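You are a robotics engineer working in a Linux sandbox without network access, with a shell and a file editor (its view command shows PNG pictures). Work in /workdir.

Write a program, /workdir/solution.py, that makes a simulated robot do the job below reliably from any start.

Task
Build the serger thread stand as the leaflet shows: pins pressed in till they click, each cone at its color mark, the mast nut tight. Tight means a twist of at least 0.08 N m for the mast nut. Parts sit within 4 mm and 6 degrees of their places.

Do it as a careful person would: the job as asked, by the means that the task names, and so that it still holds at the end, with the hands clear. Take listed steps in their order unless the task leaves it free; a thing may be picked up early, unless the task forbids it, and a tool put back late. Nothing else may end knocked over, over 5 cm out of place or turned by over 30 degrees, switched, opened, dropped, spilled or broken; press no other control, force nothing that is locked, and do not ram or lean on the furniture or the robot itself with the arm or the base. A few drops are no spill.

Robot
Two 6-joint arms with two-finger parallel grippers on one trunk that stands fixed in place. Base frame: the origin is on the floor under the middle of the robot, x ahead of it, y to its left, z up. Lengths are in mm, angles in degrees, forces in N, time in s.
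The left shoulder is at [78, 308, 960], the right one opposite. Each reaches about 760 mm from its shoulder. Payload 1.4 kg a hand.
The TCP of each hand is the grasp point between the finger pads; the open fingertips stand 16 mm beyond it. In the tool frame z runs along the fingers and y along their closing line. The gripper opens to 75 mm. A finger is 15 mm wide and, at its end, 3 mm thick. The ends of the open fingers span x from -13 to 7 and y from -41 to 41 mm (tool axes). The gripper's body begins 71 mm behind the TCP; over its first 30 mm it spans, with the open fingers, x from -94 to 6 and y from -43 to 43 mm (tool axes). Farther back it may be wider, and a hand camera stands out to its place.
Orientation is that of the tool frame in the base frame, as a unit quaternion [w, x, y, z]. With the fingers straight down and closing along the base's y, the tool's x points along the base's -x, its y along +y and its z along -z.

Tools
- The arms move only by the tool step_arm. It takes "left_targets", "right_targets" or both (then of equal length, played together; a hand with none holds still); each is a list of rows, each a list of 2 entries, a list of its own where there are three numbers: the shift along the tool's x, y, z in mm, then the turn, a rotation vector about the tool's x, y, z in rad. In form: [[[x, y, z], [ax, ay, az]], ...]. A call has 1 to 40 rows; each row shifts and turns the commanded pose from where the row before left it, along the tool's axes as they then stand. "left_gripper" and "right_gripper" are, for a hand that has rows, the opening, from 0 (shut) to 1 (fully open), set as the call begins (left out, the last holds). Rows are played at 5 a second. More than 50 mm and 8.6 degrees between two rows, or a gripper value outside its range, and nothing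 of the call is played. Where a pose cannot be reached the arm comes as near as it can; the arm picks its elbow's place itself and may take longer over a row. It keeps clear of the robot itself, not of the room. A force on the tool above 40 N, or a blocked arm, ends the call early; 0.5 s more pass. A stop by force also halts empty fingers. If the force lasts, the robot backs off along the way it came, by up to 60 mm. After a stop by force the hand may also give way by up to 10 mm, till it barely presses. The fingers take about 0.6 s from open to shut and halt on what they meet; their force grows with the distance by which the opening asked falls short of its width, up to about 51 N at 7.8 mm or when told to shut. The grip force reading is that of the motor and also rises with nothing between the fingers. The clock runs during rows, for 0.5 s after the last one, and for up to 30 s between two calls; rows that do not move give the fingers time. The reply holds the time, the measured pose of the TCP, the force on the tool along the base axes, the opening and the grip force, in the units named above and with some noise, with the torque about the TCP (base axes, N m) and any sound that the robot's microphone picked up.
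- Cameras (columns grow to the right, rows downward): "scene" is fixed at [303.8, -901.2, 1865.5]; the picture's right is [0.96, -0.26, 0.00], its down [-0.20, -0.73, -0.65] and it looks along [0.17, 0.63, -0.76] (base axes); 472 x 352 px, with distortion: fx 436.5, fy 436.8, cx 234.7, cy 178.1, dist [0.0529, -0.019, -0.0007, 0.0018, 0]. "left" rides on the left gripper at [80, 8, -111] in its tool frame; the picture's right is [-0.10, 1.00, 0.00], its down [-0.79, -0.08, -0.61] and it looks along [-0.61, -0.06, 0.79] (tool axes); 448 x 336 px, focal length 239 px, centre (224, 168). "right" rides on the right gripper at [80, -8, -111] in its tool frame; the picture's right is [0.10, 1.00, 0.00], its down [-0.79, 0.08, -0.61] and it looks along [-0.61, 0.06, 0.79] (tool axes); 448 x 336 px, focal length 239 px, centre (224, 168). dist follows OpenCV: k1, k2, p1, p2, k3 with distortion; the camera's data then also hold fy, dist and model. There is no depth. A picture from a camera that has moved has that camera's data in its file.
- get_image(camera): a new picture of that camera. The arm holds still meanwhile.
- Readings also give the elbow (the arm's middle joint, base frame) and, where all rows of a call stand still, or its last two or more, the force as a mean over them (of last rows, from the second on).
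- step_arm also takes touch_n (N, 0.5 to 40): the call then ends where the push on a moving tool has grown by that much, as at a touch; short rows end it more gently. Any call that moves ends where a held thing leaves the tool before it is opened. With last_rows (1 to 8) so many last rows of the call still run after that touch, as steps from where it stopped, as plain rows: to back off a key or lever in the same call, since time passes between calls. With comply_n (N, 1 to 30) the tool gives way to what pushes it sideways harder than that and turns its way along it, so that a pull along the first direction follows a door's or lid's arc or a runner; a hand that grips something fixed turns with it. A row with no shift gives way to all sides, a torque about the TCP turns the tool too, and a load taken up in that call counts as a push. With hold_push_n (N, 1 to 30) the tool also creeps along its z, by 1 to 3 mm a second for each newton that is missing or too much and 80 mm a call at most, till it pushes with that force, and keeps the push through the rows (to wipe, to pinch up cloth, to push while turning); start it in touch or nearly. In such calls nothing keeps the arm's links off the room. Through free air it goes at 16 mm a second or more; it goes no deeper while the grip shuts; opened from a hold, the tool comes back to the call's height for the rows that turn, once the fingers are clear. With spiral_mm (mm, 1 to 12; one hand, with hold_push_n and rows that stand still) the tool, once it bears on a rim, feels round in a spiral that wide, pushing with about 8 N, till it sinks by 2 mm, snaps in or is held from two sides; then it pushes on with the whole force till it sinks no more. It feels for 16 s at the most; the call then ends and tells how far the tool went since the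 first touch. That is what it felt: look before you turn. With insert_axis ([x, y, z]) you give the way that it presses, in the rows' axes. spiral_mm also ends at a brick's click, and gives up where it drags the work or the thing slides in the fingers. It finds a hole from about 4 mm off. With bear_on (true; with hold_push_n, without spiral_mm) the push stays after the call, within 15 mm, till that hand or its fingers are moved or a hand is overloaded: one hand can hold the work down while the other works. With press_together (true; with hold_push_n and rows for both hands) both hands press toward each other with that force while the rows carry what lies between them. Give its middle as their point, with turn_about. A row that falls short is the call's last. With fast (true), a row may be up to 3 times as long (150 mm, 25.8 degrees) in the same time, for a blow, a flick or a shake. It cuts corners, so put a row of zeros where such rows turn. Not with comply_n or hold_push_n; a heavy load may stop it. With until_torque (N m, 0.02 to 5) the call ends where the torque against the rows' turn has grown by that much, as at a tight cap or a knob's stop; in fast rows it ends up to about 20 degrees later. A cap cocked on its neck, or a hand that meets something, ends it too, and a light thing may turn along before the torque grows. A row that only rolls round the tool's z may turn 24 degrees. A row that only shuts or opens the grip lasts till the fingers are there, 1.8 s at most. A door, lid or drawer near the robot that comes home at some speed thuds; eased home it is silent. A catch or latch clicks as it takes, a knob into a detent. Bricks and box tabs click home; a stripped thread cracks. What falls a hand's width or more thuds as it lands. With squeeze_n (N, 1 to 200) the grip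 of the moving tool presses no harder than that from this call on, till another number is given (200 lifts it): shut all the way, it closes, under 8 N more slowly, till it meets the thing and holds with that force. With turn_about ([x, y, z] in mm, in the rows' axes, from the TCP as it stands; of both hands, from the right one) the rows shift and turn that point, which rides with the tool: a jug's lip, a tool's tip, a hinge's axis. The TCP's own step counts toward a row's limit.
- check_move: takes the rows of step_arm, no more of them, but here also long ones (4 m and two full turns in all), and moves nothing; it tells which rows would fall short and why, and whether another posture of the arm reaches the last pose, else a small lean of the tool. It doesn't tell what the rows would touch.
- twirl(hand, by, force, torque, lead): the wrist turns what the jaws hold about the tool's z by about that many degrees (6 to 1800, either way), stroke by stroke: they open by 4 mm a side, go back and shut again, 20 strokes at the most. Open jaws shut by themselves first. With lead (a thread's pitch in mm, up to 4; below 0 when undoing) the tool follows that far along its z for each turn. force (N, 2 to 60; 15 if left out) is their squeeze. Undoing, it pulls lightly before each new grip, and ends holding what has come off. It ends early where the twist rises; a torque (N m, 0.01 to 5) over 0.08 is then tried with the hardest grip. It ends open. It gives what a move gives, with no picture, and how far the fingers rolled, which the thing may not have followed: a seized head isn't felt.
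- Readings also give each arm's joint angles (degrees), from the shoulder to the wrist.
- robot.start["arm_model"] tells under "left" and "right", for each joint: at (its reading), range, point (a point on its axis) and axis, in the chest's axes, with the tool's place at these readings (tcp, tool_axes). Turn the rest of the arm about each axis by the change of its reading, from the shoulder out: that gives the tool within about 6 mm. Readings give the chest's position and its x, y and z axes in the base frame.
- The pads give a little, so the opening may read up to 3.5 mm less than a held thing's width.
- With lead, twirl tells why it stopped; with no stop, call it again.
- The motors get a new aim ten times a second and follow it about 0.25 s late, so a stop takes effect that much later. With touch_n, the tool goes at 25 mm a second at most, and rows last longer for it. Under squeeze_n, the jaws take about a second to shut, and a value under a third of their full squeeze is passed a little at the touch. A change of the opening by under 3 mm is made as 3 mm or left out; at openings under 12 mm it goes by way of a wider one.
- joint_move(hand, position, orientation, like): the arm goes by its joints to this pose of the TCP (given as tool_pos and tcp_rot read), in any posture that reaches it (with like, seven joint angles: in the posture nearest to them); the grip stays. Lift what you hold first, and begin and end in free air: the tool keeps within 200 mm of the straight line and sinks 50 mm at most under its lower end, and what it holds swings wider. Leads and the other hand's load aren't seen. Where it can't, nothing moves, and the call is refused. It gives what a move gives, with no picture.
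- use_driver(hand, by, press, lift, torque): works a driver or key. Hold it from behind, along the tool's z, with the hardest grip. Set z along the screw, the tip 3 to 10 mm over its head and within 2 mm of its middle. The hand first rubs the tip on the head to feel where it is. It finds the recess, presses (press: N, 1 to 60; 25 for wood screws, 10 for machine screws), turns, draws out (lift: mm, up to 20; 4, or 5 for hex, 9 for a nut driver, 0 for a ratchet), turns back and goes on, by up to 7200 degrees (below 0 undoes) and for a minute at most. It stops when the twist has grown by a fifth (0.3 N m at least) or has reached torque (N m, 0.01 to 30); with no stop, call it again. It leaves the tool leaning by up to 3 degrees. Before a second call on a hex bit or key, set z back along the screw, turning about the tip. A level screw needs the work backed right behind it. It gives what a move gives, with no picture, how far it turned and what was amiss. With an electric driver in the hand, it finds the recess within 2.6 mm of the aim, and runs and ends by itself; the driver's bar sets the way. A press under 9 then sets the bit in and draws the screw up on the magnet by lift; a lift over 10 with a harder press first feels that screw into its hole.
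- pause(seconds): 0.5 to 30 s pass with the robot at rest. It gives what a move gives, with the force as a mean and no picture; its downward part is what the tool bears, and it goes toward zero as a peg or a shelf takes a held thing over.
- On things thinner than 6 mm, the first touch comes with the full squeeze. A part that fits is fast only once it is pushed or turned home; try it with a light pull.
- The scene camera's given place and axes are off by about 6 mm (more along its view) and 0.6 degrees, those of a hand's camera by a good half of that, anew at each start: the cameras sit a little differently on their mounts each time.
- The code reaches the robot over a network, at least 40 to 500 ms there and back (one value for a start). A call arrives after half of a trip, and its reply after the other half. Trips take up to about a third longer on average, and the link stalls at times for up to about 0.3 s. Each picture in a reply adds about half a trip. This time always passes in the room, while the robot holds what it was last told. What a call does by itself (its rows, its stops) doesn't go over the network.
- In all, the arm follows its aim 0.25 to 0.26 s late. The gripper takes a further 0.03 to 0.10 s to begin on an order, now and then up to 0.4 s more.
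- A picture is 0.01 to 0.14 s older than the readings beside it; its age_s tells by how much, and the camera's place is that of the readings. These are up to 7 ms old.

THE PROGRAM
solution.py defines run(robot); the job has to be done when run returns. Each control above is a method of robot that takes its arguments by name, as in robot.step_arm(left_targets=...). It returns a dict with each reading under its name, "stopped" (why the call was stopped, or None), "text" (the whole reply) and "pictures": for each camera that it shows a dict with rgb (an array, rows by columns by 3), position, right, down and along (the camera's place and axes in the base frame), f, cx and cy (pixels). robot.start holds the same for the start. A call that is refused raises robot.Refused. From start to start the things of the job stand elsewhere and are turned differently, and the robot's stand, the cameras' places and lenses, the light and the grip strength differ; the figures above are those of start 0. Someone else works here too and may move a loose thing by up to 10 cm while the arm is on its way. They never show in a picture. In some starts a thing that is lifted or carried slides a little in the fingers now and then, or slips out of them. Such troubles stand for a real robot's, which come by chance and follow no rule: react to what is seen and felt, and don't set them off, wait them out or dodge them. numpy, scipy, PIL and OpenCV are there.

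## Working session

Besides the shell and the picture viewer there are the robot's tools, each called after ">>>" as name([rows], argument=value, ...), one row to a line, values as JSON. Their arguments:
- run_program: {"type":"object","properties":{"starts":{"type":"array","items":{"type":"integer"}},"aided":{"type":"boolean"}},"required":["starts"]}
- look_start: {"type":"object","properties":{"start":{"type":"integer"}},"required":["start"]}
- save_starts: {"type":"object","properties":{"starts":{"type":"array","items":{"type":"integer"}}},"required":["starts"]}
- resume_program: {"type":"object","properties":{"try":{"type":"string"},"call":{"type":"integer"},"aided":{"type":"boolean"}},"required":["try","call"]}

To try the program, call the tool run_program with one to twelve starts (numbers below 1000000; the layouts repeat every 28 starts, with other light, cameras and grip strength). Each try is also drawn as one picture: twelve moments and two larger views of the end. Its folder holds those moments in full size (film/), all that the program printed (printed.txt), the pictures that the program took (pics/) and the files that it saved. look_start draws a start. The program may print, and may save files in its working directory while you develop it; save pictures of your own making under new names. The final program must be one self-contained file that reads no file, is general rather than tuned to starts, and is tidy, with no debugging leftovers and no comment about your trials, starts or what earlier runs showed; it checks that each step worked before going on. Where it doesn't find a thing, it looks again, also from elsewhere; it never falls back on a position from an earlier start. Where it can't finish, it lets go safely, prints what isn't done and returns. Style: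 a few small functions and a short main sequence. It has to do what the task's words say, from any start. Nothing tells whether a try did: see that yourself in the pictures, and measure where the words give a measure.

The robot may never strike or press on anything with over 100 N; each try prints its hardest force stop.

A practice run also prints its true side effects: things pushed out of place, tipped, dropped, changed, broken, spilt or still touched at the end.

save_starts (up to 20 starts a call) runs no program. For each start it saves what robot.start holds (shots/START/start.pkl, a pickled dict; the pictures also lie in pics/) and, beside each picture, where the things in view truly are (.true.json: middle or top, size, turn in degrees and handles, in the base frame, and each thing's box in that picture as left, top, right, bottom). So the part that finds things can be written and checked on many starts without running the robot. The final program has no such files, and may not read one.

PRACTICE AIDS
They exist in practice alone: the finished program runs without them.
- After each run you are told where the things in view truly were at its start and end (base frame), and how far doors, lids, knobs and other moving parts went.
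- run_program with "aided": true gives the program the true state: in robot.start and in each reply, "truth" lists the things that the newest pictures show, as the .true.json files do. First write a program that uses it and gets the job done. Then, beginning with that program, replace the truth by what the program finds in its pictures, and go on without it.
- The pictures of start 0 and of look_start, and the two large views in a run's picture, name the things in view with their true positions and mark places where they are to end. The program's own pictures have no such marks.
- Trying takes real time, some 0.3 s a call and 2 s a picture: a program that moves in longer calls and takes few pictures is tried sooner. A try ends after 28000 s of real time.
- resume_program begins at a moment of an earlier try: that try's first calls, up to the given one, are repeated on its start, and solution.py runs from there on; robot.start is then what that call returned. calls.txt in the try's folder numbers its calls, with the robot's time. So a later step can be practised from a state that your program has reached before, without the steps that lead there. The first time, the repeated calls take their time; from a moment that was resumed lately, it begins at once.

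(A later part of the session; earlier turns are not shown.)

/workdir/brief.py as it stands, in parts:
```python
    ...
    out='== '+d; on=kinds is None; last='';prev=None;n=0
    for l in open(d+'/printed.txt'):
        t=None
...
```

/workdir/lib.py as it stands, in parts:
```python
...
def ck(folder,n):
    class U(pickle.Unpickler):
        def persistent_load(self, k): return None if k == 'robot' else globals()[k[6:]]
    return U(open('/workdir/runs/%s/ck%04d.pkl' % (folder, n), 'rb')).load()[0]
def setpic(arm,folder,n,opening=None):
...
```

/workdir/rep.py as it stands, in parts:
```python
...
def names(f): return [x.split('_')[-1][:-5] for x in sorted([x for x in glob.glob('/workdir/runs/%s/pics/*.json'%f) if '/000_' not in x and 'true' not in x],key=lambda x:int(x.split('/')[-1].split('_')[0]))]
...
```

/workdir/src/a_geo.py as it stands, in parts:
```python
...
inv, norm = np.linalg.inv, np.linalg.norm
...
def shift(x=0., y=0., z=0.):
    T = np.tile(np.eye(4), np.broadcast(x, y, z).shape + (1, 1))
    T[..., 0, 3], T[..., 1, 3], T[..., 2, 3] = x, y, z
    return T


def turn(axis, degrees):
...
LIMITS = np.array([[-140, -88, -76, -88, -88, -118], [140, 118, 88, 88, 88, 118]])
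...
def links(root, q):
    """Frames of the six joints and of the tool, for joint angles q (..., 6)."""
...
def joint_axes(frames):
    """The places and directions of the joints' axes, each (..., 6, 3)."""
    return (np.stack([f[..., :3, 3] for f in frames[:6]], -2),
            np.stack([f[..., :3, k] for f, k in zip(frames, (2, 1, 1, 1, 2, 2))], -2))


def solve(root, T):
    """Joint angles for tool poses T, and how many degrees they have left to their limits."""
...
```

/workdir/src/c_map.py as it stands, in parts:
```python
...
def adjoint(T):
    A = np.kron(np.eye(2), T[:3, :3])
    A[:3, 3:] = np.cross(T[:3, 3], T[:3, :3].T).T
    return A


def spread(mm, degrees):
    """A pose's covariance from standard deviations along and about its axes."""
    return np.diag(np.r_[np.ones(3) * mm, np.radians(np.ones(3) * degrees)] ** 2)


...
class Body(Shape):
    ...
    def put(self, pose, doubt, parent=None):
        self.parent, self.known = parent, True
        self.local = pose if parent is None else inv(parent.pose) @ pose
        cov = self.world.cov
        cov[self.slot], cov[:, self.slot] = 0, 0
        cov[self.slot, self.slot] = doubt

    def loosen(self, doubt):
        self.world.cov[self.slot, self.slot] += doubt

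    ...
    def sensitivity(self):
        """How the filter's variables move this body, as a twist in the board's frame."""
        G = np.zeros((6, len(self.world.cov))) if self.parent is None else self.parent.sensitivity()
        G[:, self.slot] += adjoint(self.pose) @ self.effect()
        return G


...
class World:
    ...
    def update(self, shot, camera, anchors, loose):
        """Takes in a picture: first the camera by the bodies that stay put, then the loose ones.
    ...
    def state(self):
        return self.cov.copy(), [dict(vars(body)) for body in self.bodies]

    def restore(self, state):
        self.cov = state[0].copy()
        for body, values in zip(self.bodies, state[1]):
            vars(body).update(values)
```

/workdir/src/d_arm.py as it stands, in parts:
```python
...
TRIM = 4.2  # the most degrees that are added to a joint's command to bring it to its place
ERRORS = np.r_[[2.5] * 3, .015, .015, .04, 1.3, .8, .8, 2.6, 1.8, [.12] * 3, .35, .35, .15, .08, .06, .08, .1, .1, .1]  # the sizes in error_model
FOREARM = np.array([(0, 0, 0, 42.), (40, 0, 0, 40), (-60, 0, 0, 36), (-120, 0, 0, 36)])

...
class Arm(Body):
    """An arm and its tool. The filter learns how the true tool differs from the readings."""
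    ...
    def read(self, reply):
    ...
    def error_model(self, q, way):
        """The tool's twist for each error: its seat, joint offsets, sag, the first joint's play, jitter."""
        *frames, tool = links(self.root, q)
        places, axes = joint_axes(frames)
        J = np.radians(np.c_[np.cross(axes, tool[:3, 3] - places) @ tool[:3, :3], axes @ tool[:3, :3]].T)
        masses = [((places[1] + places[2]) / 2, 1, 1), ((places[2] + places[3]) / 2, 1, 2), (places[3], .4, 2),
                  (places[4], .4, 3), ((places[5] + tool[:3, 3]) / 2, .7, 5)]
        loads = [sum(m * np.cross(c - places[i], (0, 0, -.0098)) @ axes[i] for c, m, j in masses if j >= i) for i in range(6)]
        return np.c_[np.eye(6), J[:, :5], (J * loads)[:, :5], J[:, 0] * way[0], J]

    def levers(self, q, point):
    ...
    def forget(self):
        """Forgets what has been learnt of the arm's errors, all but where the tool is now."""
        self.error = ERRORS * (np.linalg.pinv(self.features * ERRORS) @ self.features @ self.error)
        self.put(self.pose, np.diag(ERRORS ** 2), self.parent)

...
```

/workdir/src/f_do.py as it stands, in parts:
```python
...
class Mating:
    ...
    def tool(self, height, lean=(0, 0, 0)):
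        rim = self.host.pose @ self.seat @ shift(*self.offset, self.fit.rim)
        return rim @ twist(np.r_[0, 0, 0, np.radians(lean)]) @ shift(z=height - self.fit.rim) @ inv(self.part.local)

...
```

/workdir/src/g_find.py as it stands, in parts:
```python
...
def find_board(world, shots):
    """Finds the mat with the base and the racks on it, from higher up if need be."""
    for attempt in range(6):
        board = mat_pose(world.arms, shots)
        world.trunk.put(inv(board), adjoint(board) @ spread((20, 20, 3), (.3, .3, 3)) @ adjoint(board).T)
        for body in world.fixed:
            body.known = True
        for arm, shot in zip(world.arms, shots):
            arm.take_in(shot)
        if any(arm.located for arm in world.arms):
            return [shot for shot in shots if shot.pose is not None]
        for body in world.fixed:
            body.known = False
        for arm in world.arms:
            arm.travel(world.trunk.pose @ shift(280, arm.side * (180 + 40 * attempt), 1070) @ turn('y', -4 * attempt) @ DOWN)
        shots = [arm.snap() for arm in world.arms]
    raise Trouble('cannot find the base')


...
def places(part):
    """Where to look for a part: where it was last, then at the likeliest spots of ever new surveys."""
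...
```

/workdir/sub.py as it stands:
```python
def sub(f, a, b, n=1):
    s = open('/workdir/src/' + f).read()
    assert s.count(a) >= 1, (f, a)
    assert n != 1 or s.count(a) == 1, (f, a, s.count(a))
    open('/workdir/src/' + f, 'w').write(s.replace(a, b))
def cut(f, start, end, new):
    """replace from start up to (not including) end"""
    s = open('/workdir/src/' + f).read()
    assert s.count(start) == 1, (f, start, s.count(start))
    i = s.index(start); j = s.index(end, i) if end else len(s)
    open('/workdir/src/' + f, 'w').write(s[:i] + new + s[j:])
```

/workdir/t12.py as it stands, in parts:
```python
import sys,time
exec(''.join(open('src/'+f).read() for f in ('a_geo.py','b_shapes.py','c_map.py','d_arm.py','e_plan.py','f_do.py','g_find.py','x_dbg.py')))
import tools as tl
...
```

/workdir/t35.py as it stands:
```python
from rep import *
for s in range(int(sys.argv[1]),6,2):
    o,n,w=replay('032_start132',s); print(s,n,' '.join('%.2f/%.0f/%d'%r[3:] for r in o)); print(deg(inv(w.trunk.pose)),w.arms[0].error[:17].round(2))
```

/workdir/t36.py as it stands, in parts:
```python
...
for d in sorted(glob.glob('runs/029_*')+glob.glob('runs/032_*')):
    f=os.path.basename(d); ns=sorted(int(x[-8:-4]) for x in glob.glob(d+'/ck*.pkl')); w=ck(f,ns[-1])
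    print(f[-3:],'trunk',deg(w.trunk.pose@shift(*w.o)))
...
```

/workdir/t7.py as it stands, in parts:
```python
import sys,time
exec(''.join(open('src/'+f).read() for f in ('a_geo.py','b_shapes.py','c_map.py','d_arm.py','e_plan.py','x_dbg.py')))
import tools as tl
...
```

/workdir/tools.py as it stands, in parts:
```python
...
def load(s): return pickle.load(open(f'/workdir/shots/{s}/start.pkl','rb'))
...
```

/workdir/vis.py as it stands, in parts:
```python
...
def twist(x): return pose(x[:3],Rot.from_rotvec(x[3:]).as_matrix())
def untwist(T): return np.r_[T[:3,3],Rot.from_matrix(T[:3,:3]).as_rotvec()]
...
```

```bash
cd /workdir && export OMP_NUM_THREADS=1 OPENBLAS_NUM_THREADS=1
cat > t38.py <<'E'
from rep import *
f=sys.argv[1]; side=int(sys.argv[2])
ns=sorted(int(x[-8:-4]) for x in glob.glob('runs/'+f+'/ck*.pkl'))
calls={int(l.split()[1]):int(l.split()[2][1:]) for l in open('runs/'+f+'/printed.txt') if l.startswith('  look')}
out=[]; N_=names(f); last=None
for n in calls:
    if N_[n]!=('left','right')[side]: continue
    w=ck(f,max([k for k in ns if k<calls[n]] or ns[:1])); arm=w.arms[side]; st=w.state(); best=None
    shot=setpic(arm,f,n,55); st=w.state()
    if last is not None and abs(arm.q-last).max()<12: continue
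    for k in range(3):
        w.restore(st); arm.forget(); arm.loosen(np.diag(np.r_[[5]*3,[.02]*3,[0]*17]**2)); arm.camera.put(arm.camera.pose,spread(0,0),arm)
        r=w.update(shot,arm.camera,w.fixed,[])
        if best is None or r[0]>best[0][0]: best=(r,w.state())
        if r[0]>.8*r[1]: break
    w.restore(best[1]); G=adjoint(inv(arm.pose))@arm.sensitivity(); C=G@w.cov@G.T
    if best[0][0]>max(.7*best[0][1],150): out.append((n,arm.q,shift(*w.o)@arm.pose,C)); last=arm.q
pickle.dump(out,open('fit_%s_%d.pkl'%(f[-3:],side),'wb')); print(len(out))
E
(python t38.py 032_start132 0; python t38.py 032_start127 1 ) & (python t38.py 032_start116 0; python t38.py 032_start113 0; python t38.py 032_start128 0); wait
cat > t39.py <<'E'
from lib import *
from scipy.optimize import least_squares
np.set_printoptions(precision=1,suppress=True,linewidth=220)
def loads(root,q):
    *frames,tool=links(root,q); places,axes=joint_axes(frames)
    masses = [((places[1] + places[2]) / 2, 1, 1), ((places[2] + places[3]) / 2, 1, 2), (places[3], .4, 2),(places[4], .4, 3), ((places[5] + tool[:3, 3]) / 2, .7, 5)]
    return np.array([sum(m * np.cross(c - places[i], (0, 0, -.0098)) @ axes[i] for c, m, j in masses if j >= i) for i in range(6)])
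for fn in sorted(glob.glob('fit_*_?.pkl')):
    D=pickle.load(open(fn,'rb')); root=shift(60,300 if fn[-5]=='0' else -300,960); L=[loads(root,d[1]) for d in D]; print(fn,len(D))
    for name,sb,sw in (('plain',(.01,.01),.01),('base',(30,2),.01),('wrist',(.01,.01),30),('both',(30,2),30)):
        S=np.r_[[10]*6,[.3]*5,[sb[0]]*3,[sb[1]]*3,[2]*3,[sw]*3]
        def res(p):
            r=[]
            for (n,q,T,C),l in zip(D,L):
                fr=links(root@twist(p[11:17]*[1,1,1,.01745,.01745,.01745]),q+p[:6]+np.r_[p[6:11],0]*l); M=fr[-1]@shift(*p[17:20]); M[:3,3]+=fr[3][:3,:3]@p[20:]
                r.append(np.linalg.solve(np.linalg.cholesky(C+spread(1,.15)),untwist(inv(T)@M)))
            return np.r_[np.ravel(r),p/S]
        s=least_squares(res,np.zeros(23),loss='soft_l1'); p=s.x
        print('  ',name,'%.2f'%np.sqrt(np.mean(s.fun[:-23]**2)),p[:6],(p[6:11]*10),p[11:17],p[17:20],p[20:])
E
python t39.py
```

```text
24
34
17
23
21
fit_113_0.pkl 23
   plain 1.67 [ 0.4  2.2 -2.4  2.5  0.2  1.8] [-0.  -0.3  0.9  6.6  1.6] [ 0. -0. -0.  0. -0.  0.] [-2.7 -0.7  0.2] [ 0. -0.  0.]
   base 0.54 [-0.2  0.8 -0.2  2.7  0.1  1. ] [-0.   0.2  0.6  3.3  0.9] [12.   0.4 -2.4  0.2 -1.2 -0. ] [ 0.1 -0.5 -0.2] [-0.  0. -0.]
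   wrist 1.58 [ 0.5  1.2 -1.6  2.5  0.2  1.8] [-0.   0.   0.6  9.   0.9] [ 0. -0. -0.  0. -0.  0.] [-1.7 -0.1 -3.2] [ 5.9 -1.7  2.8]
   both 0.53 [-0.2  0.8 -0.2  2.7  0.1  1. ] [-0.   0.2  0.6  3.1  1.1] [12.  -0.6 -2.8  0.2 -1.2 -0. ] [ 0.1 -0.9  0.1] [-0.8  1.7  0. ]
fit_116_0.pkl 34
   plain 1.52 [ 0.1  1.6 -2.7  2.8  1.8 -0.7] [ 0.  -0.2  2.   4.7  2.1] [ 0. -0. -0. -0. -0.  0.] [-2.8 -1.9  2.2] [ 0. -0.  0.]
   base 0.63 [-0.6  0.3 -0.5  3.1  1.9 -1.5] [-0.   0.3  0.4  1.9  2.3] [11.6 -0.9 -4.   0.1 -0.6 -0. ] [-0.   0.3 -1.6] [-0. -0. -0.]
   wrist 1.49 [ 0.3  1.3 -2.4  2.7  1.7 -0.6] [ 0.  -0.   2.1  4.9  2.3] [ 0. -0. -0. -0. -0.  0.] [-1.5 -0.6  2.5] [-0.3 -2.2  2.6]
   both 0.61 [-0.6  0.5 -0.7  3.   1.9 -1.5] [-0.   0.2  0.5  1.6  3.8] [11.8 -0.5 -3.6  0.  -0.6 -0. ] [-0.4  0.4 -0.8] [-1.  -0.8 -1.2]
fit_127_1.pkl 17
   plain 1.63 [-0.7  3.  -3.8  3.7  1.  -4.8] [-0.  -0.4  1.6  1.7  1.5] [ 0.  0.  0. -0. -0. -0.] [-4.5 -0.2  1.4] [-0.  0. -0.]
   base 0.95 [-0.5 -0.5 -0.2  3.5  1.1 -4.6] [-0.   0.6 -0.4  1.   3. ] [12.3  2.4 -6.  -0.3 -0.  -0. ] [-1.   2.4 -0.1] [-0.  0. -0.]
   wrist 1.53 [-1.1  3.  -3.5  3.8  1.1 -5.1] [ 0.  -0.3  0.5  2.4  0.6] [ 0.  0.  0. -0. -0. -0.] [-4.4 -1.5  1.6] [-0.2  4.8 -0.9]
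   both 0.90 [-0.7 -0.2 -0.4  3.5  1.  -4.7] [-0.   0.5 -0.5  1.7  2.4] [12.7  1.1 -4.3 -0.2  0.1 -0. ] [-1.9  2.1 -0.1] [ 0.8  2.8 -2.1]
fit_128_0.pkl 21
   plain 1.64 [ 0.1  0.9 -0.7  1.8  0.6  3.3] [ 0.   0.1  0.1  4.1 -3.4] [ 0. -0. -0.  0. -0.  0.] [-5.7 -0.7  2. ] [ 0. -0. -0.]
   base 0.89 [-0.2  0.3  0.1  2.2  0.7  2.9] [0.  0.6 0.4 1.8 0.2] [ 9.9 -2.  -3.8 -0.2 -1.1 -0. ] [-1.2 -0.  -1.1] [-0. -0. -0.]
   wrist 1.59 [ 0.3  0.9 -0.8  1.9  0.5  3.4] [ 0.   0.1  0.   4.5 -6.4] [ 0. -0.  0.  0. -0.  0.] [-8.2 -0.   1.3] [ 1.  -2.6 -3. ]
   both 0.85 [-0.2  0.9 -0.1  1.8  0.7  2.9] [0.  0.3 0.6 2.4 0.1] [ 9.7 -1.6  0.3 -0.2 -1.1 -0. ] [-2.9 -0.2 -0.8] [ 1.  -0.1 -3.6]
fit_132_0.pkl 24
   plain 4.13 [ 0.7  4.5 -9.1  9.4  1.6  2.2] [-0.  -0.5  5.2  9.2 -3.5] [ 0. -0. -0.  0. -0.  0.] [-1.7 -5.  10.6] [-0. -0. -0.]
   base 2.34 [-0.5 -1.3 -2.8 11.9  1.6  0.7] [-0.   1.  -1.7  6.9 -4. ] [ 26.9  -2.3 -27.3   0.7  -0.4  -0. ] [-0.5 -0.9 -1.4] [-0. -0. -0.]
   wrist 3.62 [  1.3   6.3 -10.4   9.1   1.5   2.7] [ 0.  -1.3  7.   2.1  1.6] [ 0.  0. -0.  0. -0.  0.] [ 0.8 -5.5 19.2] [-13.9  -8.9   1.7]
   both 2.14 [-0.2 -0.1 -4.7 13.3  1.6  1.1] [-0.   0.7 -2.2  2.5  1. ] [ 26.3  -0.6 -35.7   0.6  -0.3  -0. ] [-0.2 -0.2  1.9] [-9.2 -5.6 -1. ]
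```

```bash
cd /workdir && export OMP_NUM_THREADS=1 OPENBLAS_NUM_THREADS=1
(python t38.py 032_start118 1; python t38.py 032_start127 0; python t38.py 032_start122 0 ) & (python t38.py 032_start122 1; python t38.py 032_start113 1; python t38.py 032_start132 1); wait
python - <<'E'
s=open('t39.py').read()
s=s.replace("(('plain',(.01,.01),.01),('base',(30,2),.01),('wrist',(.01,.01),30),('both',(30,2),30))","(('shift',(30,.01),.01),('base',(30,2),.01))").replace("loss='soft_l1'","loss='cauchy'").replace(",p[20:])",",'home',(links(root,Q+p[:6])[-1]-links(root,Q)[-1])[:3,3])\n        if '132_0' in fn and name=='base': print([(d[0],round(float(x),1)) for d,x in zip(D,norm(s.fun[:-23].reshape(-1,6),axis=1))])").replace("def loads","Q=np.array([0,9,7,74,0,0.])\ndef loads")
open('t39.py','w').write(s)
E
python t39.py
```

```text
24
35
26
20
33
38
fit_113_0.pkl 23
   shift 0.97 [-0.2 -0.7  0.1  2.6  0.6  1.3] [0.  0.7 0.2 5.3 1.4] [13.5  0.2 -2.2  0.  -0.  -0. ] [ 1.  -1.7 -0.4] home [-11.5   1.8   5. ]
   base 0.54 [-0.2  0.8 -0.2  2.7  0.1  1. ] [-0.   0.3  0.6  3.5  0.8] [11.9  0.3 -2.4  0.2 -1.2 -0. ] [ 0.1 -0.5 -0.2] home [-9.9  0.3 -0.4]
fit_113_1.pkl 33
   shift 1.37 [-0.9 -1.6  1.  -1.5  2.3 -1.5] [ 0.   1.   0.3  3.5 -0.5] [-0.8  0.1  1.  -0.  -0.  -0. ] [-0.5  1.8  1.6] home [1.8 1.  2.2]
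   base 0.63 [-0.8  0.6  0.4 -1.4  2.3 -1.2] [0.  0.4 0.5 2.5 0.1] [-2.8  0.   0.5 -0.2 -1.3 -0. ] [-0.6  1.2  1.6] home [ 4.3  2.  -5. ]
fit_116_0.pkl 34
   shift 0.75 [-0.6 -0.5 -0.5  3.   2.  -1.3] [-0.   0.6  0.7  2.8  0.2] [12.1 -1.3 -3.2  0.  -0.  -0. ] [ 0.1 -0.2 -1.3] home [-10.4   2.3   6.6]
   base 0.64 [-0.6  0.4 -0.6  3.1  1.9 -1.5] [-0.   0.2  0.4  1.5  1.6] [11.5 -0.9 -3.9  0.1 -0.6 -0. ] [ 0.1  0.4 -1.7] home [-10.3   1.3   3.1]
fit_118_1.pkl 24
   shift 1.36 [-0.4 -0.4 -0.1 -2.7  0.4  0.1] [ 0.   0.7  1.1  1.9 -2.3] [-9.5  0.   2.7 -0.  -0.  -0. ] [-0.8  2.2  1.5] home [11.8 -0.6  0.5]
   base 0.78 [-0.3  0.7 -0.  -2.2  0.8  0.3] [-0.   0.5 -0.2  2.4  1.6] [-9.9  0.2 -0.7 -0.2 -1.2 -0. ] [-0.6  1.4  0.5] home [ 9.4  0.9 -4.6]
fit_122_0.pkl 20
   shift 1.08 [ 0.7 -1.   0.1 -0.9 -1.8 -1.2] [-0.   0.9  1.1  2.5  0.1] [-0.6  2.  -0.   0.  -0.   0. ] [-1.3 -0.4 -0.6] home [ 3.1 -3.1  3.7]
   base 0.64 [ 0.8  0.1  0.3 -0.7 -2.3 -1.2] [0.  0.5 0.1 3.  0.5] [-1.5  2.2 -1.3  0.2 -1.   0. ] [-1.6 -0.2 -0.7] home [ 1.8 -3.8 -1.7]
fit_122_1.pkl 35
   shift 1.46 [ 0.3 -1.4  0.5 -1.4 -2.5  2.1] [-0.   1.3  0.3  4.7  0.4] [-2.5  2.8 -0.7 -0.  -0.   0. ] [-0.7  2.7  0.2] home [ 3.3 -4.1  3.6]
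   base 0.73 [ 0.5  0.4  0.3 -1.3 -2.3  2.4] [ 0.   0.5 -0.   4.7  0.6] [-4.   2.5 -1.  -0.  -1.3  0. ] [-0.6  1.1  0.7] home [ 4.1 -2.4 -4. ]
fit_127_0.pkl 26
   shift 0.76 [ 0.3 -0.8 -0.  -2.3 -0.8  0.2] [0.  0.6 0.7 2.9 9.4] [-8.8  1.   0.5  0.  -0.   0. ] [-1.3 -0.7 -1.3] home [ 9.7 -0.8  2.2]
   base 0.67 [ 0.2 -0.1 -0.1 -2.3 -0.8  0.2] [0.  0.5 0.6 2.6 1.4] [-9.4  1.1  0.5 -0.  -0.6  0. ] [-1.4 -0.5 -1.2] home [10.2 -0.9 -0.7]
fit_127_1.pkl 17
   shift 1.02 [-0.5 -0.3 -0.2  3.3  0.8 -4.6] [ 0.   0.6 -0.5  1.7  1.7] [12.8  2.5 -4.7 -0.  -0.  -0. ] [-0.3  2.4 -0.2] home [-13.   -3.3   4.6]
   base 0.99 [-0.5 -0.3 -0.2  3.3  1.  -4.6] [-0.   0.5 -0.2  0.9  2.1] [12.4  2.7 -4.5 -0.3  0.  -0. ] [-0.5  2.1 -0. ] home [-12.7  -2.7   5. ]
fit_128_0.pkl 21
   shift 1.17 [-0.1 -1.2  0.8  2.1  0.7  3.1] [-0.   0.8 -0.5  2.4 -1.5] [11.3 -3.1 -3.6  0.  -0.  -0. ] [-0.4 -0.3 -1.5] home [-12.6   4.1   4.1]
   base 0.91 [-0.2  0.4  0.1  2.1  0.6  2.9] [-0.   0.5  0.5  1.8 -0.1] [ 9.3 -1.7 -3.7 -0.2 -1.2 -0. ] [-1.8 -0.1 -1. ] home [-9.   3.3 -0.1]
fit_132_0.pkl 24
   shift 2.71 [-0.5 -2.1 -2.1 11.3  2.1  1.2] [-0.   1.5 -1.4  7.1 -0.6] [ 30.   -2.4 -25.8   0.   -0.   -0. ] [-0.6 -4.1 -2.3] home [-38.8   5.1  27.3]
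   base 2.52 [-0.5 -1.7 -1.8 11.1  1.7  0.8] [-0.   1.1 -1.9  7.8 -1.4] [ 28.6  -3.1 -23.3   0.7  -0.2  -0. ] [ 0.2 -1.6 -0.1] home [-39.    3.6  24.9]
[(0, 2.0), (1, 4.7), (2, 3.3), (11, 4.7), (12, 6.7), (13, 1.9), (15, 2.7), (16, 8.6), (20, 15.8), (23, 7.7), (25, 4.1), (26, 4.3), (27, 3.9), (31, 6.8), (53, 4.7), (54, 2.9), (58, 11.0), (109, 3.6), (111, 1.5), (125, 2.3), (127, 3.5), (150, 7.1), (152, 3.8), (155, 8.3)]
fit_132_1.pkl 38
   shift 1.06 [ 0.  -1.4  0.7 -0.3 -1.  -0.8] [ 0.   1.  -0.1  5.6 -0.5] [ 1.5  3.  -1.6 -0.  -0.   0. ] [-1.   1.5  1.1] home [-2.1 -3.2  3.3]
   base 0.84 [ 0.1 -0.1  0.4 -0.5 -0.9 -0.6] [0.  0.5 0.2 4.1 2.1] [ 0.1  2.3 -0.8 -0.  -0.8  0. ] [-1.   1.   1.3] home [ 0.3 -2.3 -1.6]
```

```bash
cd /workdir && export OMP_NUM_THREADS=1 OPENBLAS_NUM_THREADS=1
cat > t40.py <<'E'
from lib import *
np.set_printoptions(precision=1,suppress=True,linewidth=220)
D=pickle.load(open('fit_132_0.pkl','rb')); root=shift(60,300,960)
p=np.array([-.3,0,0,7,2,.5]); Q=np.array([0,9,7,74,0,0.]); h=(links(root,Q+p)[-1]-links(root,Q)[-1])[:3,3]; print(h)
for n,q,T,C in D:
    R=shift(*-h)@root@turn('y',-.8); M=links(R,q+p+[0,1,0,0,0,0])[-1]
    print(n,q.round(),solve(R,T)[0]-q,(T-M)[:3,3],np.sqrt(np.diag(C))[:3])
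E
python t40.py
```

```text
[-28.9   4.9   7.3]
0 [-19.  33. -22.  74.  -0.   0.] [-0.5 -0.7  2.1  7.   1.8  0.7] [-8.2  1.   2.8] [0.7 0.4 0.4]
1 [10. 19. -1. 69.  1. -4.] [-1.2  0.6  0.1  7.3  2.2  0.4] [-0.5 -4.1  1.9] [1.  0.7 0.8]
2 [  6.  35. -26.  70.  -8.  42.] [-0.6 -0.2  1.2  7.9  2.3  0.6] [-8.2 -1.8  3.4] [0.7 0.6 1. ]
11 [ 22.  26.  -7.  56. -31.  74.] [-1.   0.3 -0.1  7.6  2.8 -0. ] [-1.4 -3.2  4.8] [0.6 0.5 0.8]
12 [  3.  38. -33.  72.  -2.   4.] [ 0.1 -2.3  4.9  5.9  1.8  1.3] [-13.8   2.2   2.2] [0.8 0.6 0.6]
13 [ 4. -9. 40. 16. -2. -0.] [-1.2  0.5  0.   7.7  2.9  0.7] [-2.5 -2.4  1.2] [0.6 0.6 0.6]
15 [ -9. -26.  59.  -4.   5.  -7.] [-1.6  0.7  0.3  7.3  3.1  0.8] [-2.8 -3.5 -1.5] [0.9 0.6 0.7]
16 [-10. -12.  71. -30.   6.  -8.] [-1.   0.   0.3  8.3  2.6  1. ] [-4.4 -1.1 -0.5] [0.4 0.3 0.3]
20 [-46.  65. -51.  37.  43. -49.] [-1.3 -4.7 10.5  4.6  1.6 -0.4] [-21.2   6.2  -1.8] [0.2 0.2 0.4]
23 [-44.  52. -27.  13.  31. -31.] [-0.9 -1.2  3.9  6.6  1.7  0.7] [-12.7   3.3  -2.9] [0.5 0.8 1.2]
25 [-47.  46. -14.   7.  34. -34.] [-0.2  0.6  0.6  8.1  1.4  1. ] [-3.9  4.  -2.7] [0.3 0.6 0.8]
26 [ 9. -2. 23. 32. -8.  6.] [-1.3  0.5  0.1  7.5  2.7  0.6] [-1.9 -4.   1.6] [0.8 0.7 0.7]
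27 [11.  2. 38. 13. -7.  8.] [-1.3  0.1  0.2  7.7  2.8  0.6] [-1.9 -4.2  2.8] [0.5 0.4 0.5]
31 [-26.  45. -25.  33.  -4.   1.] [-0.7 -1.8  4.6  6.2  2.2  0.7] [-14.1   4.   -0.5] [0.4 0.3 0.7]
53 [ 0.  9.  8. 46. -1. -2.] [-0.8  0.7 -0.3  7.9  2.4  0.6] [-2.2 -1.9  2.8] [0.7 0.6 0.5]
54 [ 1. 12. 24. 29. -2. -1.] [-1.1  0.6 -0.2  7.9  2.5  0.6] [-1.8 -3.3  3. ] [0.4 0.4 0.3]
58 [-20.  51. -36.  49.  -0.  -7.] [-0.4 -3.2  7.1  5.3  1.8  0.8] [-17.5   5.4   1.2] [0.4 0.3 0.4]
109 [-28.  39. -25.  32.  -2.  -1.] [-0.8 -1.2  3.7  6.5  2.   0.9] [-12.7   1.8  -2. ] [0.7 0.5 1.6]
111 [-28.  32.  -2.  14.  -3.  -1.] [-0.7  0.4  0.7  7.7  2.1  1. ] [-6.1  0.5 -0.9] [0.4 0.4 0.9]
125 [-21.  28.  -9.  27.   2.  -7.] [-0.7  0.2  1.2  7.2  2.4  0.9] [-6.2  0.4 -1.2] [1.  1.9 2.8]
127 [-21.  25.  10.  10.   1.  -7.] [-0.7  1.  -0.   7.5  2.5  1. ] [-2.  -0.5 -1. ] [0.5 0.5 0.5]
150 [-76.  -4.  31.  21.  53.  20.] [-1.1  4.2 -4.7 12.7  2.1 -1.7] [-3.3 -7.9  2.2] [1.9 2.2 1. ]
152 [-70.   3.  32.   6.  48.  30.] [-0.6  1.3 -1.1  9.4  1.7  0.5] [-2.3 -0.5  0.8] [1.7 1.8 0.9]
155 [-11.  55. -58.  67. -59.  67.] [-0.3 -8.4 16.8  0.9  2.   1.2] [-23.3   5.2   0.6] [1.4 1.2 1.8]
```

```bash
cd /workdir && export OMP_NUM_THREADS=1 OPENBLAS_NUM_THREADS=1
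cat > t41.py <<'E'
exec(open('t39.py').read().split('for fn in')[0])
def dls(root,q,lam,d,it):
    goal=shift(*d)@links(root,q)[-1]
    for _ in range(it):
        *fr,tool=links(root,q); pl,ax=joint_axes(fr); J=np.c_[np.cross(ax,tool[:3,3]-pl)/1000,ax].T
        e=np.r_[(goal-tool)[:3,3]/1000,Rotation.from_matrix(goal[:3,:3]@tool[:3,:3].T).as_rotvec()]
        q=q+np.degrees(J.T@np.linalg.solve(J@J.T+lam**2*np.eye(6),e))
    return q
for fn in sorted(glob.glob('fit_*_?.pkl'))[int(sys.argv[1])::2]:
    D=[d for d in pickle.load(open(fn,'rb')) if not('132_0' in fn and d[0]==20)]; root=shift(60,300 if fn[-5]=='0' else -300,960); L=[loads(root,d[1]) for d in D]; o=[]
    for lam in (0.0001,.03,.05,.07):
        S=np.r_[[10]*6,[.3]*5,[30]*3,[2]*3,[2]*3]
        def res(p):
            r=[]
            for (n,q,T,C),l in zip(D,L):
                fr=links(root@twist(p[11:17]*[0,0,0,.01745,.01745,.01745]),dls(root,q,lam,p[11:14],1)+p[:6]+np.r_[p[6:11],0]*l); M=fr[-1]@shift(*p[17:20])
                r.append(np.linalg.solve(np.linalg.cholesky(C+spread(1,.15)),untwist(inv(T)@M)))
            return np.r_[np.ravel(r),p/S]
        s=least_squares(res,np.zeros(20),loss='soft_l1',x_scale=S,max_nfev=12); p=s.x; o.append((np.sqrt(np.mean(s.fun[:-20]**2)),p))
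    p=min(o,key=lambda x:x[0])[1]
    print(fn[4:9],['%.2f'%x[0] for x in o],p[:6],(p[6:11]*10),p[11:17],p[17:20],flush=True)
E
(python t41.py 0 > r0.txt 2>&1 &  python t41.py 1 > r1.txt 2>&1; wait); cat r0.txt r1.txt
```

```text
113_0 ['0.53', '0.54', '0.60', '0.68'] [-0.2  1.  -0.1  2.6  0.1  1. ] [-0.   0.2  0.6  3.3  0.9] [12.1 -0.2 -1.9  0.2 -1.3 -0. ] [ 0.1  0.  -0.2]
116_0 ['0.62', '0.62', '0.63', '0.67'] [-0.6  0.4 -0.5  3.   1.9 -1.5] [-0.   0.2  0.4  1.7  2.6] [11.8 -1.4 -3.7  0.1 -0.7 -0. ] [-0.3  0.6 -1.6]
122_0 ['0.63', '0.63', '0.64', '0.64'] [ 0.8  0.2  0.2 -0.7 -2.2 -1.2] [-0.   0.5  0.2  2.7  0.6] [-1.6  2.3 -1.2  0.1 -1.   0. ] [-1.6 -0.3 -0.7]
127_0 ['0.67', '0.66', '0.69', '0.75'] [ 0.3  0.  -0.3 -2.3 -0.8  0.2] [0.  0.5 0.7 2.6 1.6] [-10.1   1.3   0.6  -0.   -0.6   0. ] [-1.4 -0.7 -1.2]
128_0 ['0.89', '0.89', '0.93', '0.98'] [-0.2  0.5  0.1  2.   0.7  2.9] [0.  0.5 0.6 1.3 0.1] [10.2 -2.2 -2.2 -0.3 -1.2 -0. ] [-0.7  0.1 -0.8]
132_1 ['0.83', '0.83', '0.82', '0.82'] [ 0.1 -0.2  0.5 -0.5 -0.8 -0.7] [-0.   0.5  0.2  4.5  3. ] [-0.   2.9 -0.8 -0.  -0.7  0. ] [-1.1  1.2  1.7]
113_1 ['0.63', '0.64', '0.64', '0.65'] [-0.8  0.6  0.4 -1.4  2.3 -1.2] [0.  0.4 0.5 2.6 0.1] [-2.9 -0.1  0.5 -0.2 -1.3 -0. ] [-0.6  1.2  1.6]
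118_1 ['0.77', '0.80', '0.89', '0.98'] [-0.3  0.7  0.1 -2.4  0.8  0.3] [-0.   0.5 -0.1  2.5  1.6] [-9.5  0.1  0.1 -0.2 -1.2 -0. ] [-0.8  1.7  0.8]
122_1 ['0.72', '0.72', '0.73', '0.74'] [ 0.5  0.4  0.3 -1.3 -2.3  2.4] [ 0.   0.5 -0.   4.8  0.9] [-4.   2.5 -1.  -0.  -1.3  0. ] [-0.7  1.   0.8]
127_1 ['1.16', '0.96', '1.00', '1.06'] [-0.5  1.1 -0.2  2.5  1.  -4.6] [0. 0. 0. 0. 0.] [11.4  4.8  2.2 -0.2 -0.1 -0. ] [-0.1 -0.   0. ]
132_0 ['2.03', '1.66', '1.53', '1.48'] [-0.5 -0.1 -1.6 10.3  1.6  0.7] [-0.   0.3 -0.9  5.  -2.8] [ 35.   -5.5 -17.2   0.7  -0.9  -0. ] [ 1.5 -0.4 -1.1]
```

```bash
cd /workdir && export OMP_NUM_THREADS=1 OPENBLAS_NUM_THREADS=1
cat > t42.py <<'E'
from lib import *
np.set_printoptions(precision=1,suppress=True,linewidth=220)
for fn in sorted(glob.glob('fit_*_?.pkl')):
    D=[d for d in pickle.load(open(fn,'rb')) if not('132_0' in fn and d[0]==20)]; root=shift(60,300 if fn[-5]=='0' else -300,960); arm=types.SimpleNamespace(root=root)
    A=[];b=[]
    for n,q,T,C in D:
        M=links(root,q)[-1]; F=Arm.error_model(arm,q,np.zeros(6)); R=M[:3,:3].T; Z=np.zeros((3,3))
        base=adjoint(inv(M)@root); f=np.exp(-((q[2]+76)/50)**2); rad=np.r_[R@turn('z',q[0])[:3,0],0,0,0]
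        X=np.c_[F[:,:16],base,rad*f,base[:,0]*f]
        W=inv(np.linalg.cholesky(C+(F[:,16:]*ERRORS[16:]**2)@F[:,16:].T+spread(.4,0)+np.outer(F[:,6],F[:,6])*.1**2))
        A.append(W@X); b.append(W@untwist(inv(M)@T))
    A=np.vstack(A); b=np.concatenate(b); o=[]
    for sb,sr,sx in ((0,0,0),(12,0,0),(12,8,0),(12,0,8)):
        S=np.r_[ERRORS[:16],sb,sb/2,sb/2,.005,.02,.001,sr,sx]; B=A*S; H=B.T@B+np.eye(len(S)); p=np.linalg.solve(H,B.T@b)
        o.append((np.sqrt(np.mean((b-B@p)**2)),p*S))
    p=o[2][1]; print(fn[4:9],['%.2f'%x[0] for x in o],p[:3],p[3:6]*57,p[6:11],p[12:16]*10,p[16:19],p[19:21]*57,p[22].round(1))
E
python t42.py
```

```text
113_0 ['1.57', '0.58', '0.56', '0.56'] [-0.3  1.  -0.1] [-0.  0.  1.] [-0.2  0.6  0.3  2.4  0.1] [0.3 0.5 3.7 2.1] [12.7 -0.3 -1.6] [ 0.2 -1.2] -2.5
113_1 ['0.86', '0.71', '0.71', '0.70'] [-0.2  0.3  2.6] [-0.1 -0.2 -1.2] [-0.8  0.6  0.4 -1.4  2.2] [0.4 0.4 4.2 2.7] [-3.2  0.   1.9] [-0.2 -1.3] -0.3
116_0 ['1.79', '0.66', '0.63', '0.66'] [-0.5 -0.2 -2.1] [ 0.1 -0.  -1.4] [-0.6  0.2 -0.4  3.   2. ] [0.3 0.2 2.5 3. ] [11.5 -2.2 -4.2] [ 0.1 -0.5] -2.9
118_1 ['1.64', '0.87', '0.86', '0.86'] [-1.1  1.8  0.8] [-0.   0.1  0.3] [-0.3  0.5  0.1 -2.4  0.8] [0.6 0.1 2.2 3.1] [-9.8 -0.1 -0.2] [-0.2 -1.3] -0.4
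122_0 ['0.78', '0.59', '0.59', '0.59'] [-1.8 -1.  -0.7] [-0.   0.  -1.1] [ 0.8  0.2  0.2 -0.7 -2.2] [0.5 0.3 2.9 1.1] [-1.7  2.3 -1. ] [ 0.1 -1. ] -0.4
122_1 ['1.15', '0.72', '0.71', '0.72'] [-0.5  2.6  1.2] [ 0.1 -0.2  2.4] [ 0.5  0.5  0.3 -1.3 -2.3] [ 0.5 -0.   5.5  4.9] [-4.2  3.   0.2] [ 0.  -1.1] -2.3
127_0 ['1.69', '0.78', '0.77', '0.77'] [-1.5 -0.4 -1.7] [0.1 0.  0.1] [ 0.2  0.1 -0.2 -2.3 -0.7] [0.4 0.4 2.4 3.5] [-10.4   1.3   0.2] [-0.  -0.5] 0.8
127_1 ['1.62', '1.01', '0.85', '0.88'] [-1.  -2.4  1.6] [-0.2 -0.1 -4.5] [-0.5  0.   0.4  2.3  1. ] [0.3 0.2 1.8 5.5] [12.8  4.1  1.3] [-0.3  0. ] -7.2
128_0 ['1.56', '0.99', '0.97', '0.97'] [-0.1  3.6 -0.8] [-0.3 -0.1  2.9] [-0.2  0.3  0.5  1.8  0.4] [0.5 0.4 2.1 2.8] [11.4 -3.  -0.2] [-0.2 -0.9] -2.5
132_0 ['4.34', '2.79', '1.35', '1.37'] [-0.2  1.  -3.7] [-0.   0.   1.2] [-0.3  0.5  0.3  6.8  1.6] [ 0.1  0.2  3.9 -1. ] [30.7 -7.5 -3.5] [ 0.5 -0.3] -31.5
132_1 ['0.93', '0.88', '0.87', '0.88'] [-0.7  0.8  1.3] [ 0.2  0.2 -0.6] [ 0.1 -0.1  0.5 -0.7 -0.7] [0.5 0.2 3.6 4.9] [ 0.1  2.1 -0.4] [-0.  -0.7] -2.1
```

```bash
cd /workdir && export OMP_NUM_THREADS=1 OPENBLAS_NUM_THREADS=1
python - <<'E'
from sub import *
cut('d_arm.py',"ERRORS = ","FOREARM = ","""ERRORS = np.r_[2, 2, 2, .01, .01, .045, .7, .7, .6, 3, 2.4, .06, .06, .06, .35, .35, 3, 3, 3, 8, .12,
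               .08, .06, .08, .1, .1, .1]  # the usual sizes of those in Arm.error_model
""")
sub('d_arm.py','''"""The tool's twist for each error: its seat, joint offsets, sag, the first joint's play, jitter."""''',
'''"""The tool's twist for each error: its seat, joint offsets, sag, the shoulder's place, the reach at full stretch,
        the first joint's play, jitter. The wrist's offsets leave the fingertips in place while they point down."""''')
sub('d_arm.py',"        return np.c_[np.eye(6), J[:, :5], (J * loads)[:, :5], J[:, 0] * way[0], J]\n",
"""        slides = np.vstack([tool[:3, :3].T, np.zeros((3, 3))])
        wrist = J[:, 3:5] + slides @ [(4.6, 0), (0, -1), (-.6, 0)]
        stretch = slides @ frames[0][:3, 0] * np.exp(-((q[2] - LIMITS[0, 2]) / 50) ** 2)
        return np.c_[np.eye(6), J[:, :3], wrist, (J * loads)[:, :5], slides, stretch, J[:, 0] * way[0], J]
""")
sub('g_find.py',"spread((20, 20, 3), (.3, .3, 3))","spread((20, 20, 6), (.3, 1, 3))")
E
python t35.py 0; (python rep.py 0 4 > r0.txt 2>&1 &  python rep.py 1 4 > r1.txt 2>&1; wait); cat r0.txt r1.txt | sed -E 's/ [0-9]+\/0/ /g'
```

```text
0 2 0.84/4/1 0.94/2/1 0.79/3/1 0.47/3/1 0.71/5/1 0.76/3/1 0.69/2/1 0.96/0/1 0.88/1/1 0.77/1/1 0.61/1/1
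[514.93 -18.03 749.98   0.13   0.43  -0.15] [ 0.17 -0.02 -2.35 -0.01 -0.    0.02 -0.39  0.2  -0.26  7.67  1.64  0.    0.05  0.01  0.66 -0.06 -0.42]
2 2 0.84/4/1 0.94/2/1 0.80/3/1 0.47/3/1 0.71/5/1 0.76/3/1 0.69/2/1 0.96/0/1 0.88/1/1 0.76/1/1 0.61/1/1
[514.93 -18.03 749.97   0.13   0.43  -0.15] [ 0.16 -0.05 -2.38 -0.01 -0.    0.02 -0.38  0.21 -0.26  7.67  1.64  0.    0.05  0.01  0.67 -0.06 -0.42]
4 2 0.84/4/1 0.94/2/1 0.79/3/1 0.47/3/1 0.70/5/1 0.76/3/1 0.69/2/1 0.96/0/1 0.88/1/1 0.76/1/1 0.61/1/1
[514.92 -18.03 750.     0.13   0.43  -0.15] [ 0.19 -0.06 -2.37 -0.01 -0.    0.02 -0.38  0.2  -0.26  7.67  1.64  0.    0.05  0.01  0.66 -0.06 -0.42]
113 2 .85/1.8 .90/1.4 .79/1.4 .86/1.5 .80/0.7 .81/2.0 .75/1.8 .89/1.8 .90/1.0 .71/0.8 .68/1.3 19s
118 1 .89/2.1 .88/1.3 .82/1.0 .90/1.3 .86/0.8 .83/1.0 .77/1.1 .79/0.6 .92/0.8 .81/1.8 .80/1.7 22s
127 2 .88/0.8 .87/0.7 .79/0.8 .86/0.8 .78/1.0 .80/1.4 .85/2.2 .83/1.2 .87/1.6 .80/2.1 .70/1.3 18s
132 2 .84/3.6 .94/2.1 .80/2.8 .47/3.3 .71/4.6 .76/2.7 .69/2.4 .96/0.3 .88/1.3 .76/1.1 .61/1.3 18s
200 2 .72/1.5 .87/0.7 .84/1.6 .97/0.9 .88/0.8 .81/2.4 .76/2.2 .88/1.2 .90/0.5 .73/1.8 .74/1.8 19s
202 1 .90/1.7 .90/1.8 .83/1.3 .92/1.2 .85/0.9 .85/1.2 .83/1.4 .78/0.5 .94/1.7 .82/1.4 .82/1.1 23s
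204 2 .81/2.1 .87/0.9 .82/1.8 .96/0.5 .96/0.8 .81/2.9 .83/1.7 .88/0.8 .96/0.8 .82/1.8 .70/1.0 18s
206 2 .85/1.9 .93/2.1 .78/1.2 .84/1.0 .87/0.8 .78/2.0 .83/2.4 42/1.00/1.5 .85/0.8 .75/1.7 .71/1.3 19s
208 2 .89/1.6 .82/1.3 .82/1.7 .85/0.7 .84/1.0 .84/2.7 .82/2.5 .61/2.1 .98/1.4 .83/2.0 .76/1.0 19s
210 2 .86/1.4 .79/1.1 .79/1.6 .74/0.3 .80/0.3 .77/1.8 .78/1.5 .84/2.6 .80/2.3 .73/1.6 .70/1.6 19s
116 2 .82/1.3 .91/1.3 .79/3.0 .98/1.5 .91/1.3 .80/2.7 .78/2.3 .90/1.0 .94/1.0 .82/2.6 .79/2.5 18s
122 2 .78/1.2 .87/1.7 .83/1.4 .90/1.5 .84/1.1 .76/2.3 .79/2.6 43/1.00/1.9 .91/0.5 .71/1.3 .72/1.4 18s
128 2 .86/2.4 .88/2.1 .74/1.8 .68/2.2 .82/1.7 .87/2.4 .78/1.4 .84/2.2 .83/1.1 .82/1.5 .66/1.2 18s
136 2 .85/1.8 .92/1.1 .82/1.5 .93/1.0 .87/1.0 .81/1.2 .79/1.5 .84/0.3 .96/0.9 .84/2.5 .82/1.6 17s
201 2 .84/3.2 .89/1.5 .80/2.2 .91/1.8 .87/0.9 .79/3.1 .77/1.9 40/1.00/1.4 .92/1.4 .78/2.8 .72/1.0 18s
203 1 .84/2.0 .79/1.1 .81/1.8 .84/1.6 .80/1.2 .82/1.2 .86/1.5 .91/0.3 .95/0.9 .85/1.4 21s
205 2 .87/1.8 .90/1.0 .80/2.0 .80/1.3 .80/0.8 .76/2.3 .79/3.0 43/1.00/0.9 .87/1.2 .75/3.4 .74/3.4 19s
207 2 .87/1.1 .91/2.2 .81/1.5 .87/0.5 .83/0.7 .77/2.0 .73/1.6 .72/0.5 .81/1.8 .73/2.0 .59/1.3 20s
209 2 .85/2.7 .90/2.8 .80/1.6 .85/2.2 .83/1.6 .80/0.9 .80/1.8 .95/1.7 .96/2.6 .78/2.3 .74/1.8 19s
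211 2 .88/0.9 .87/1.2 .81/1.9 .87/0.5 .78/1.0 .75/2.5 .83/1.2 .82/2.2 .91/2.0 .79/1.1 .84/1.3 20s
```

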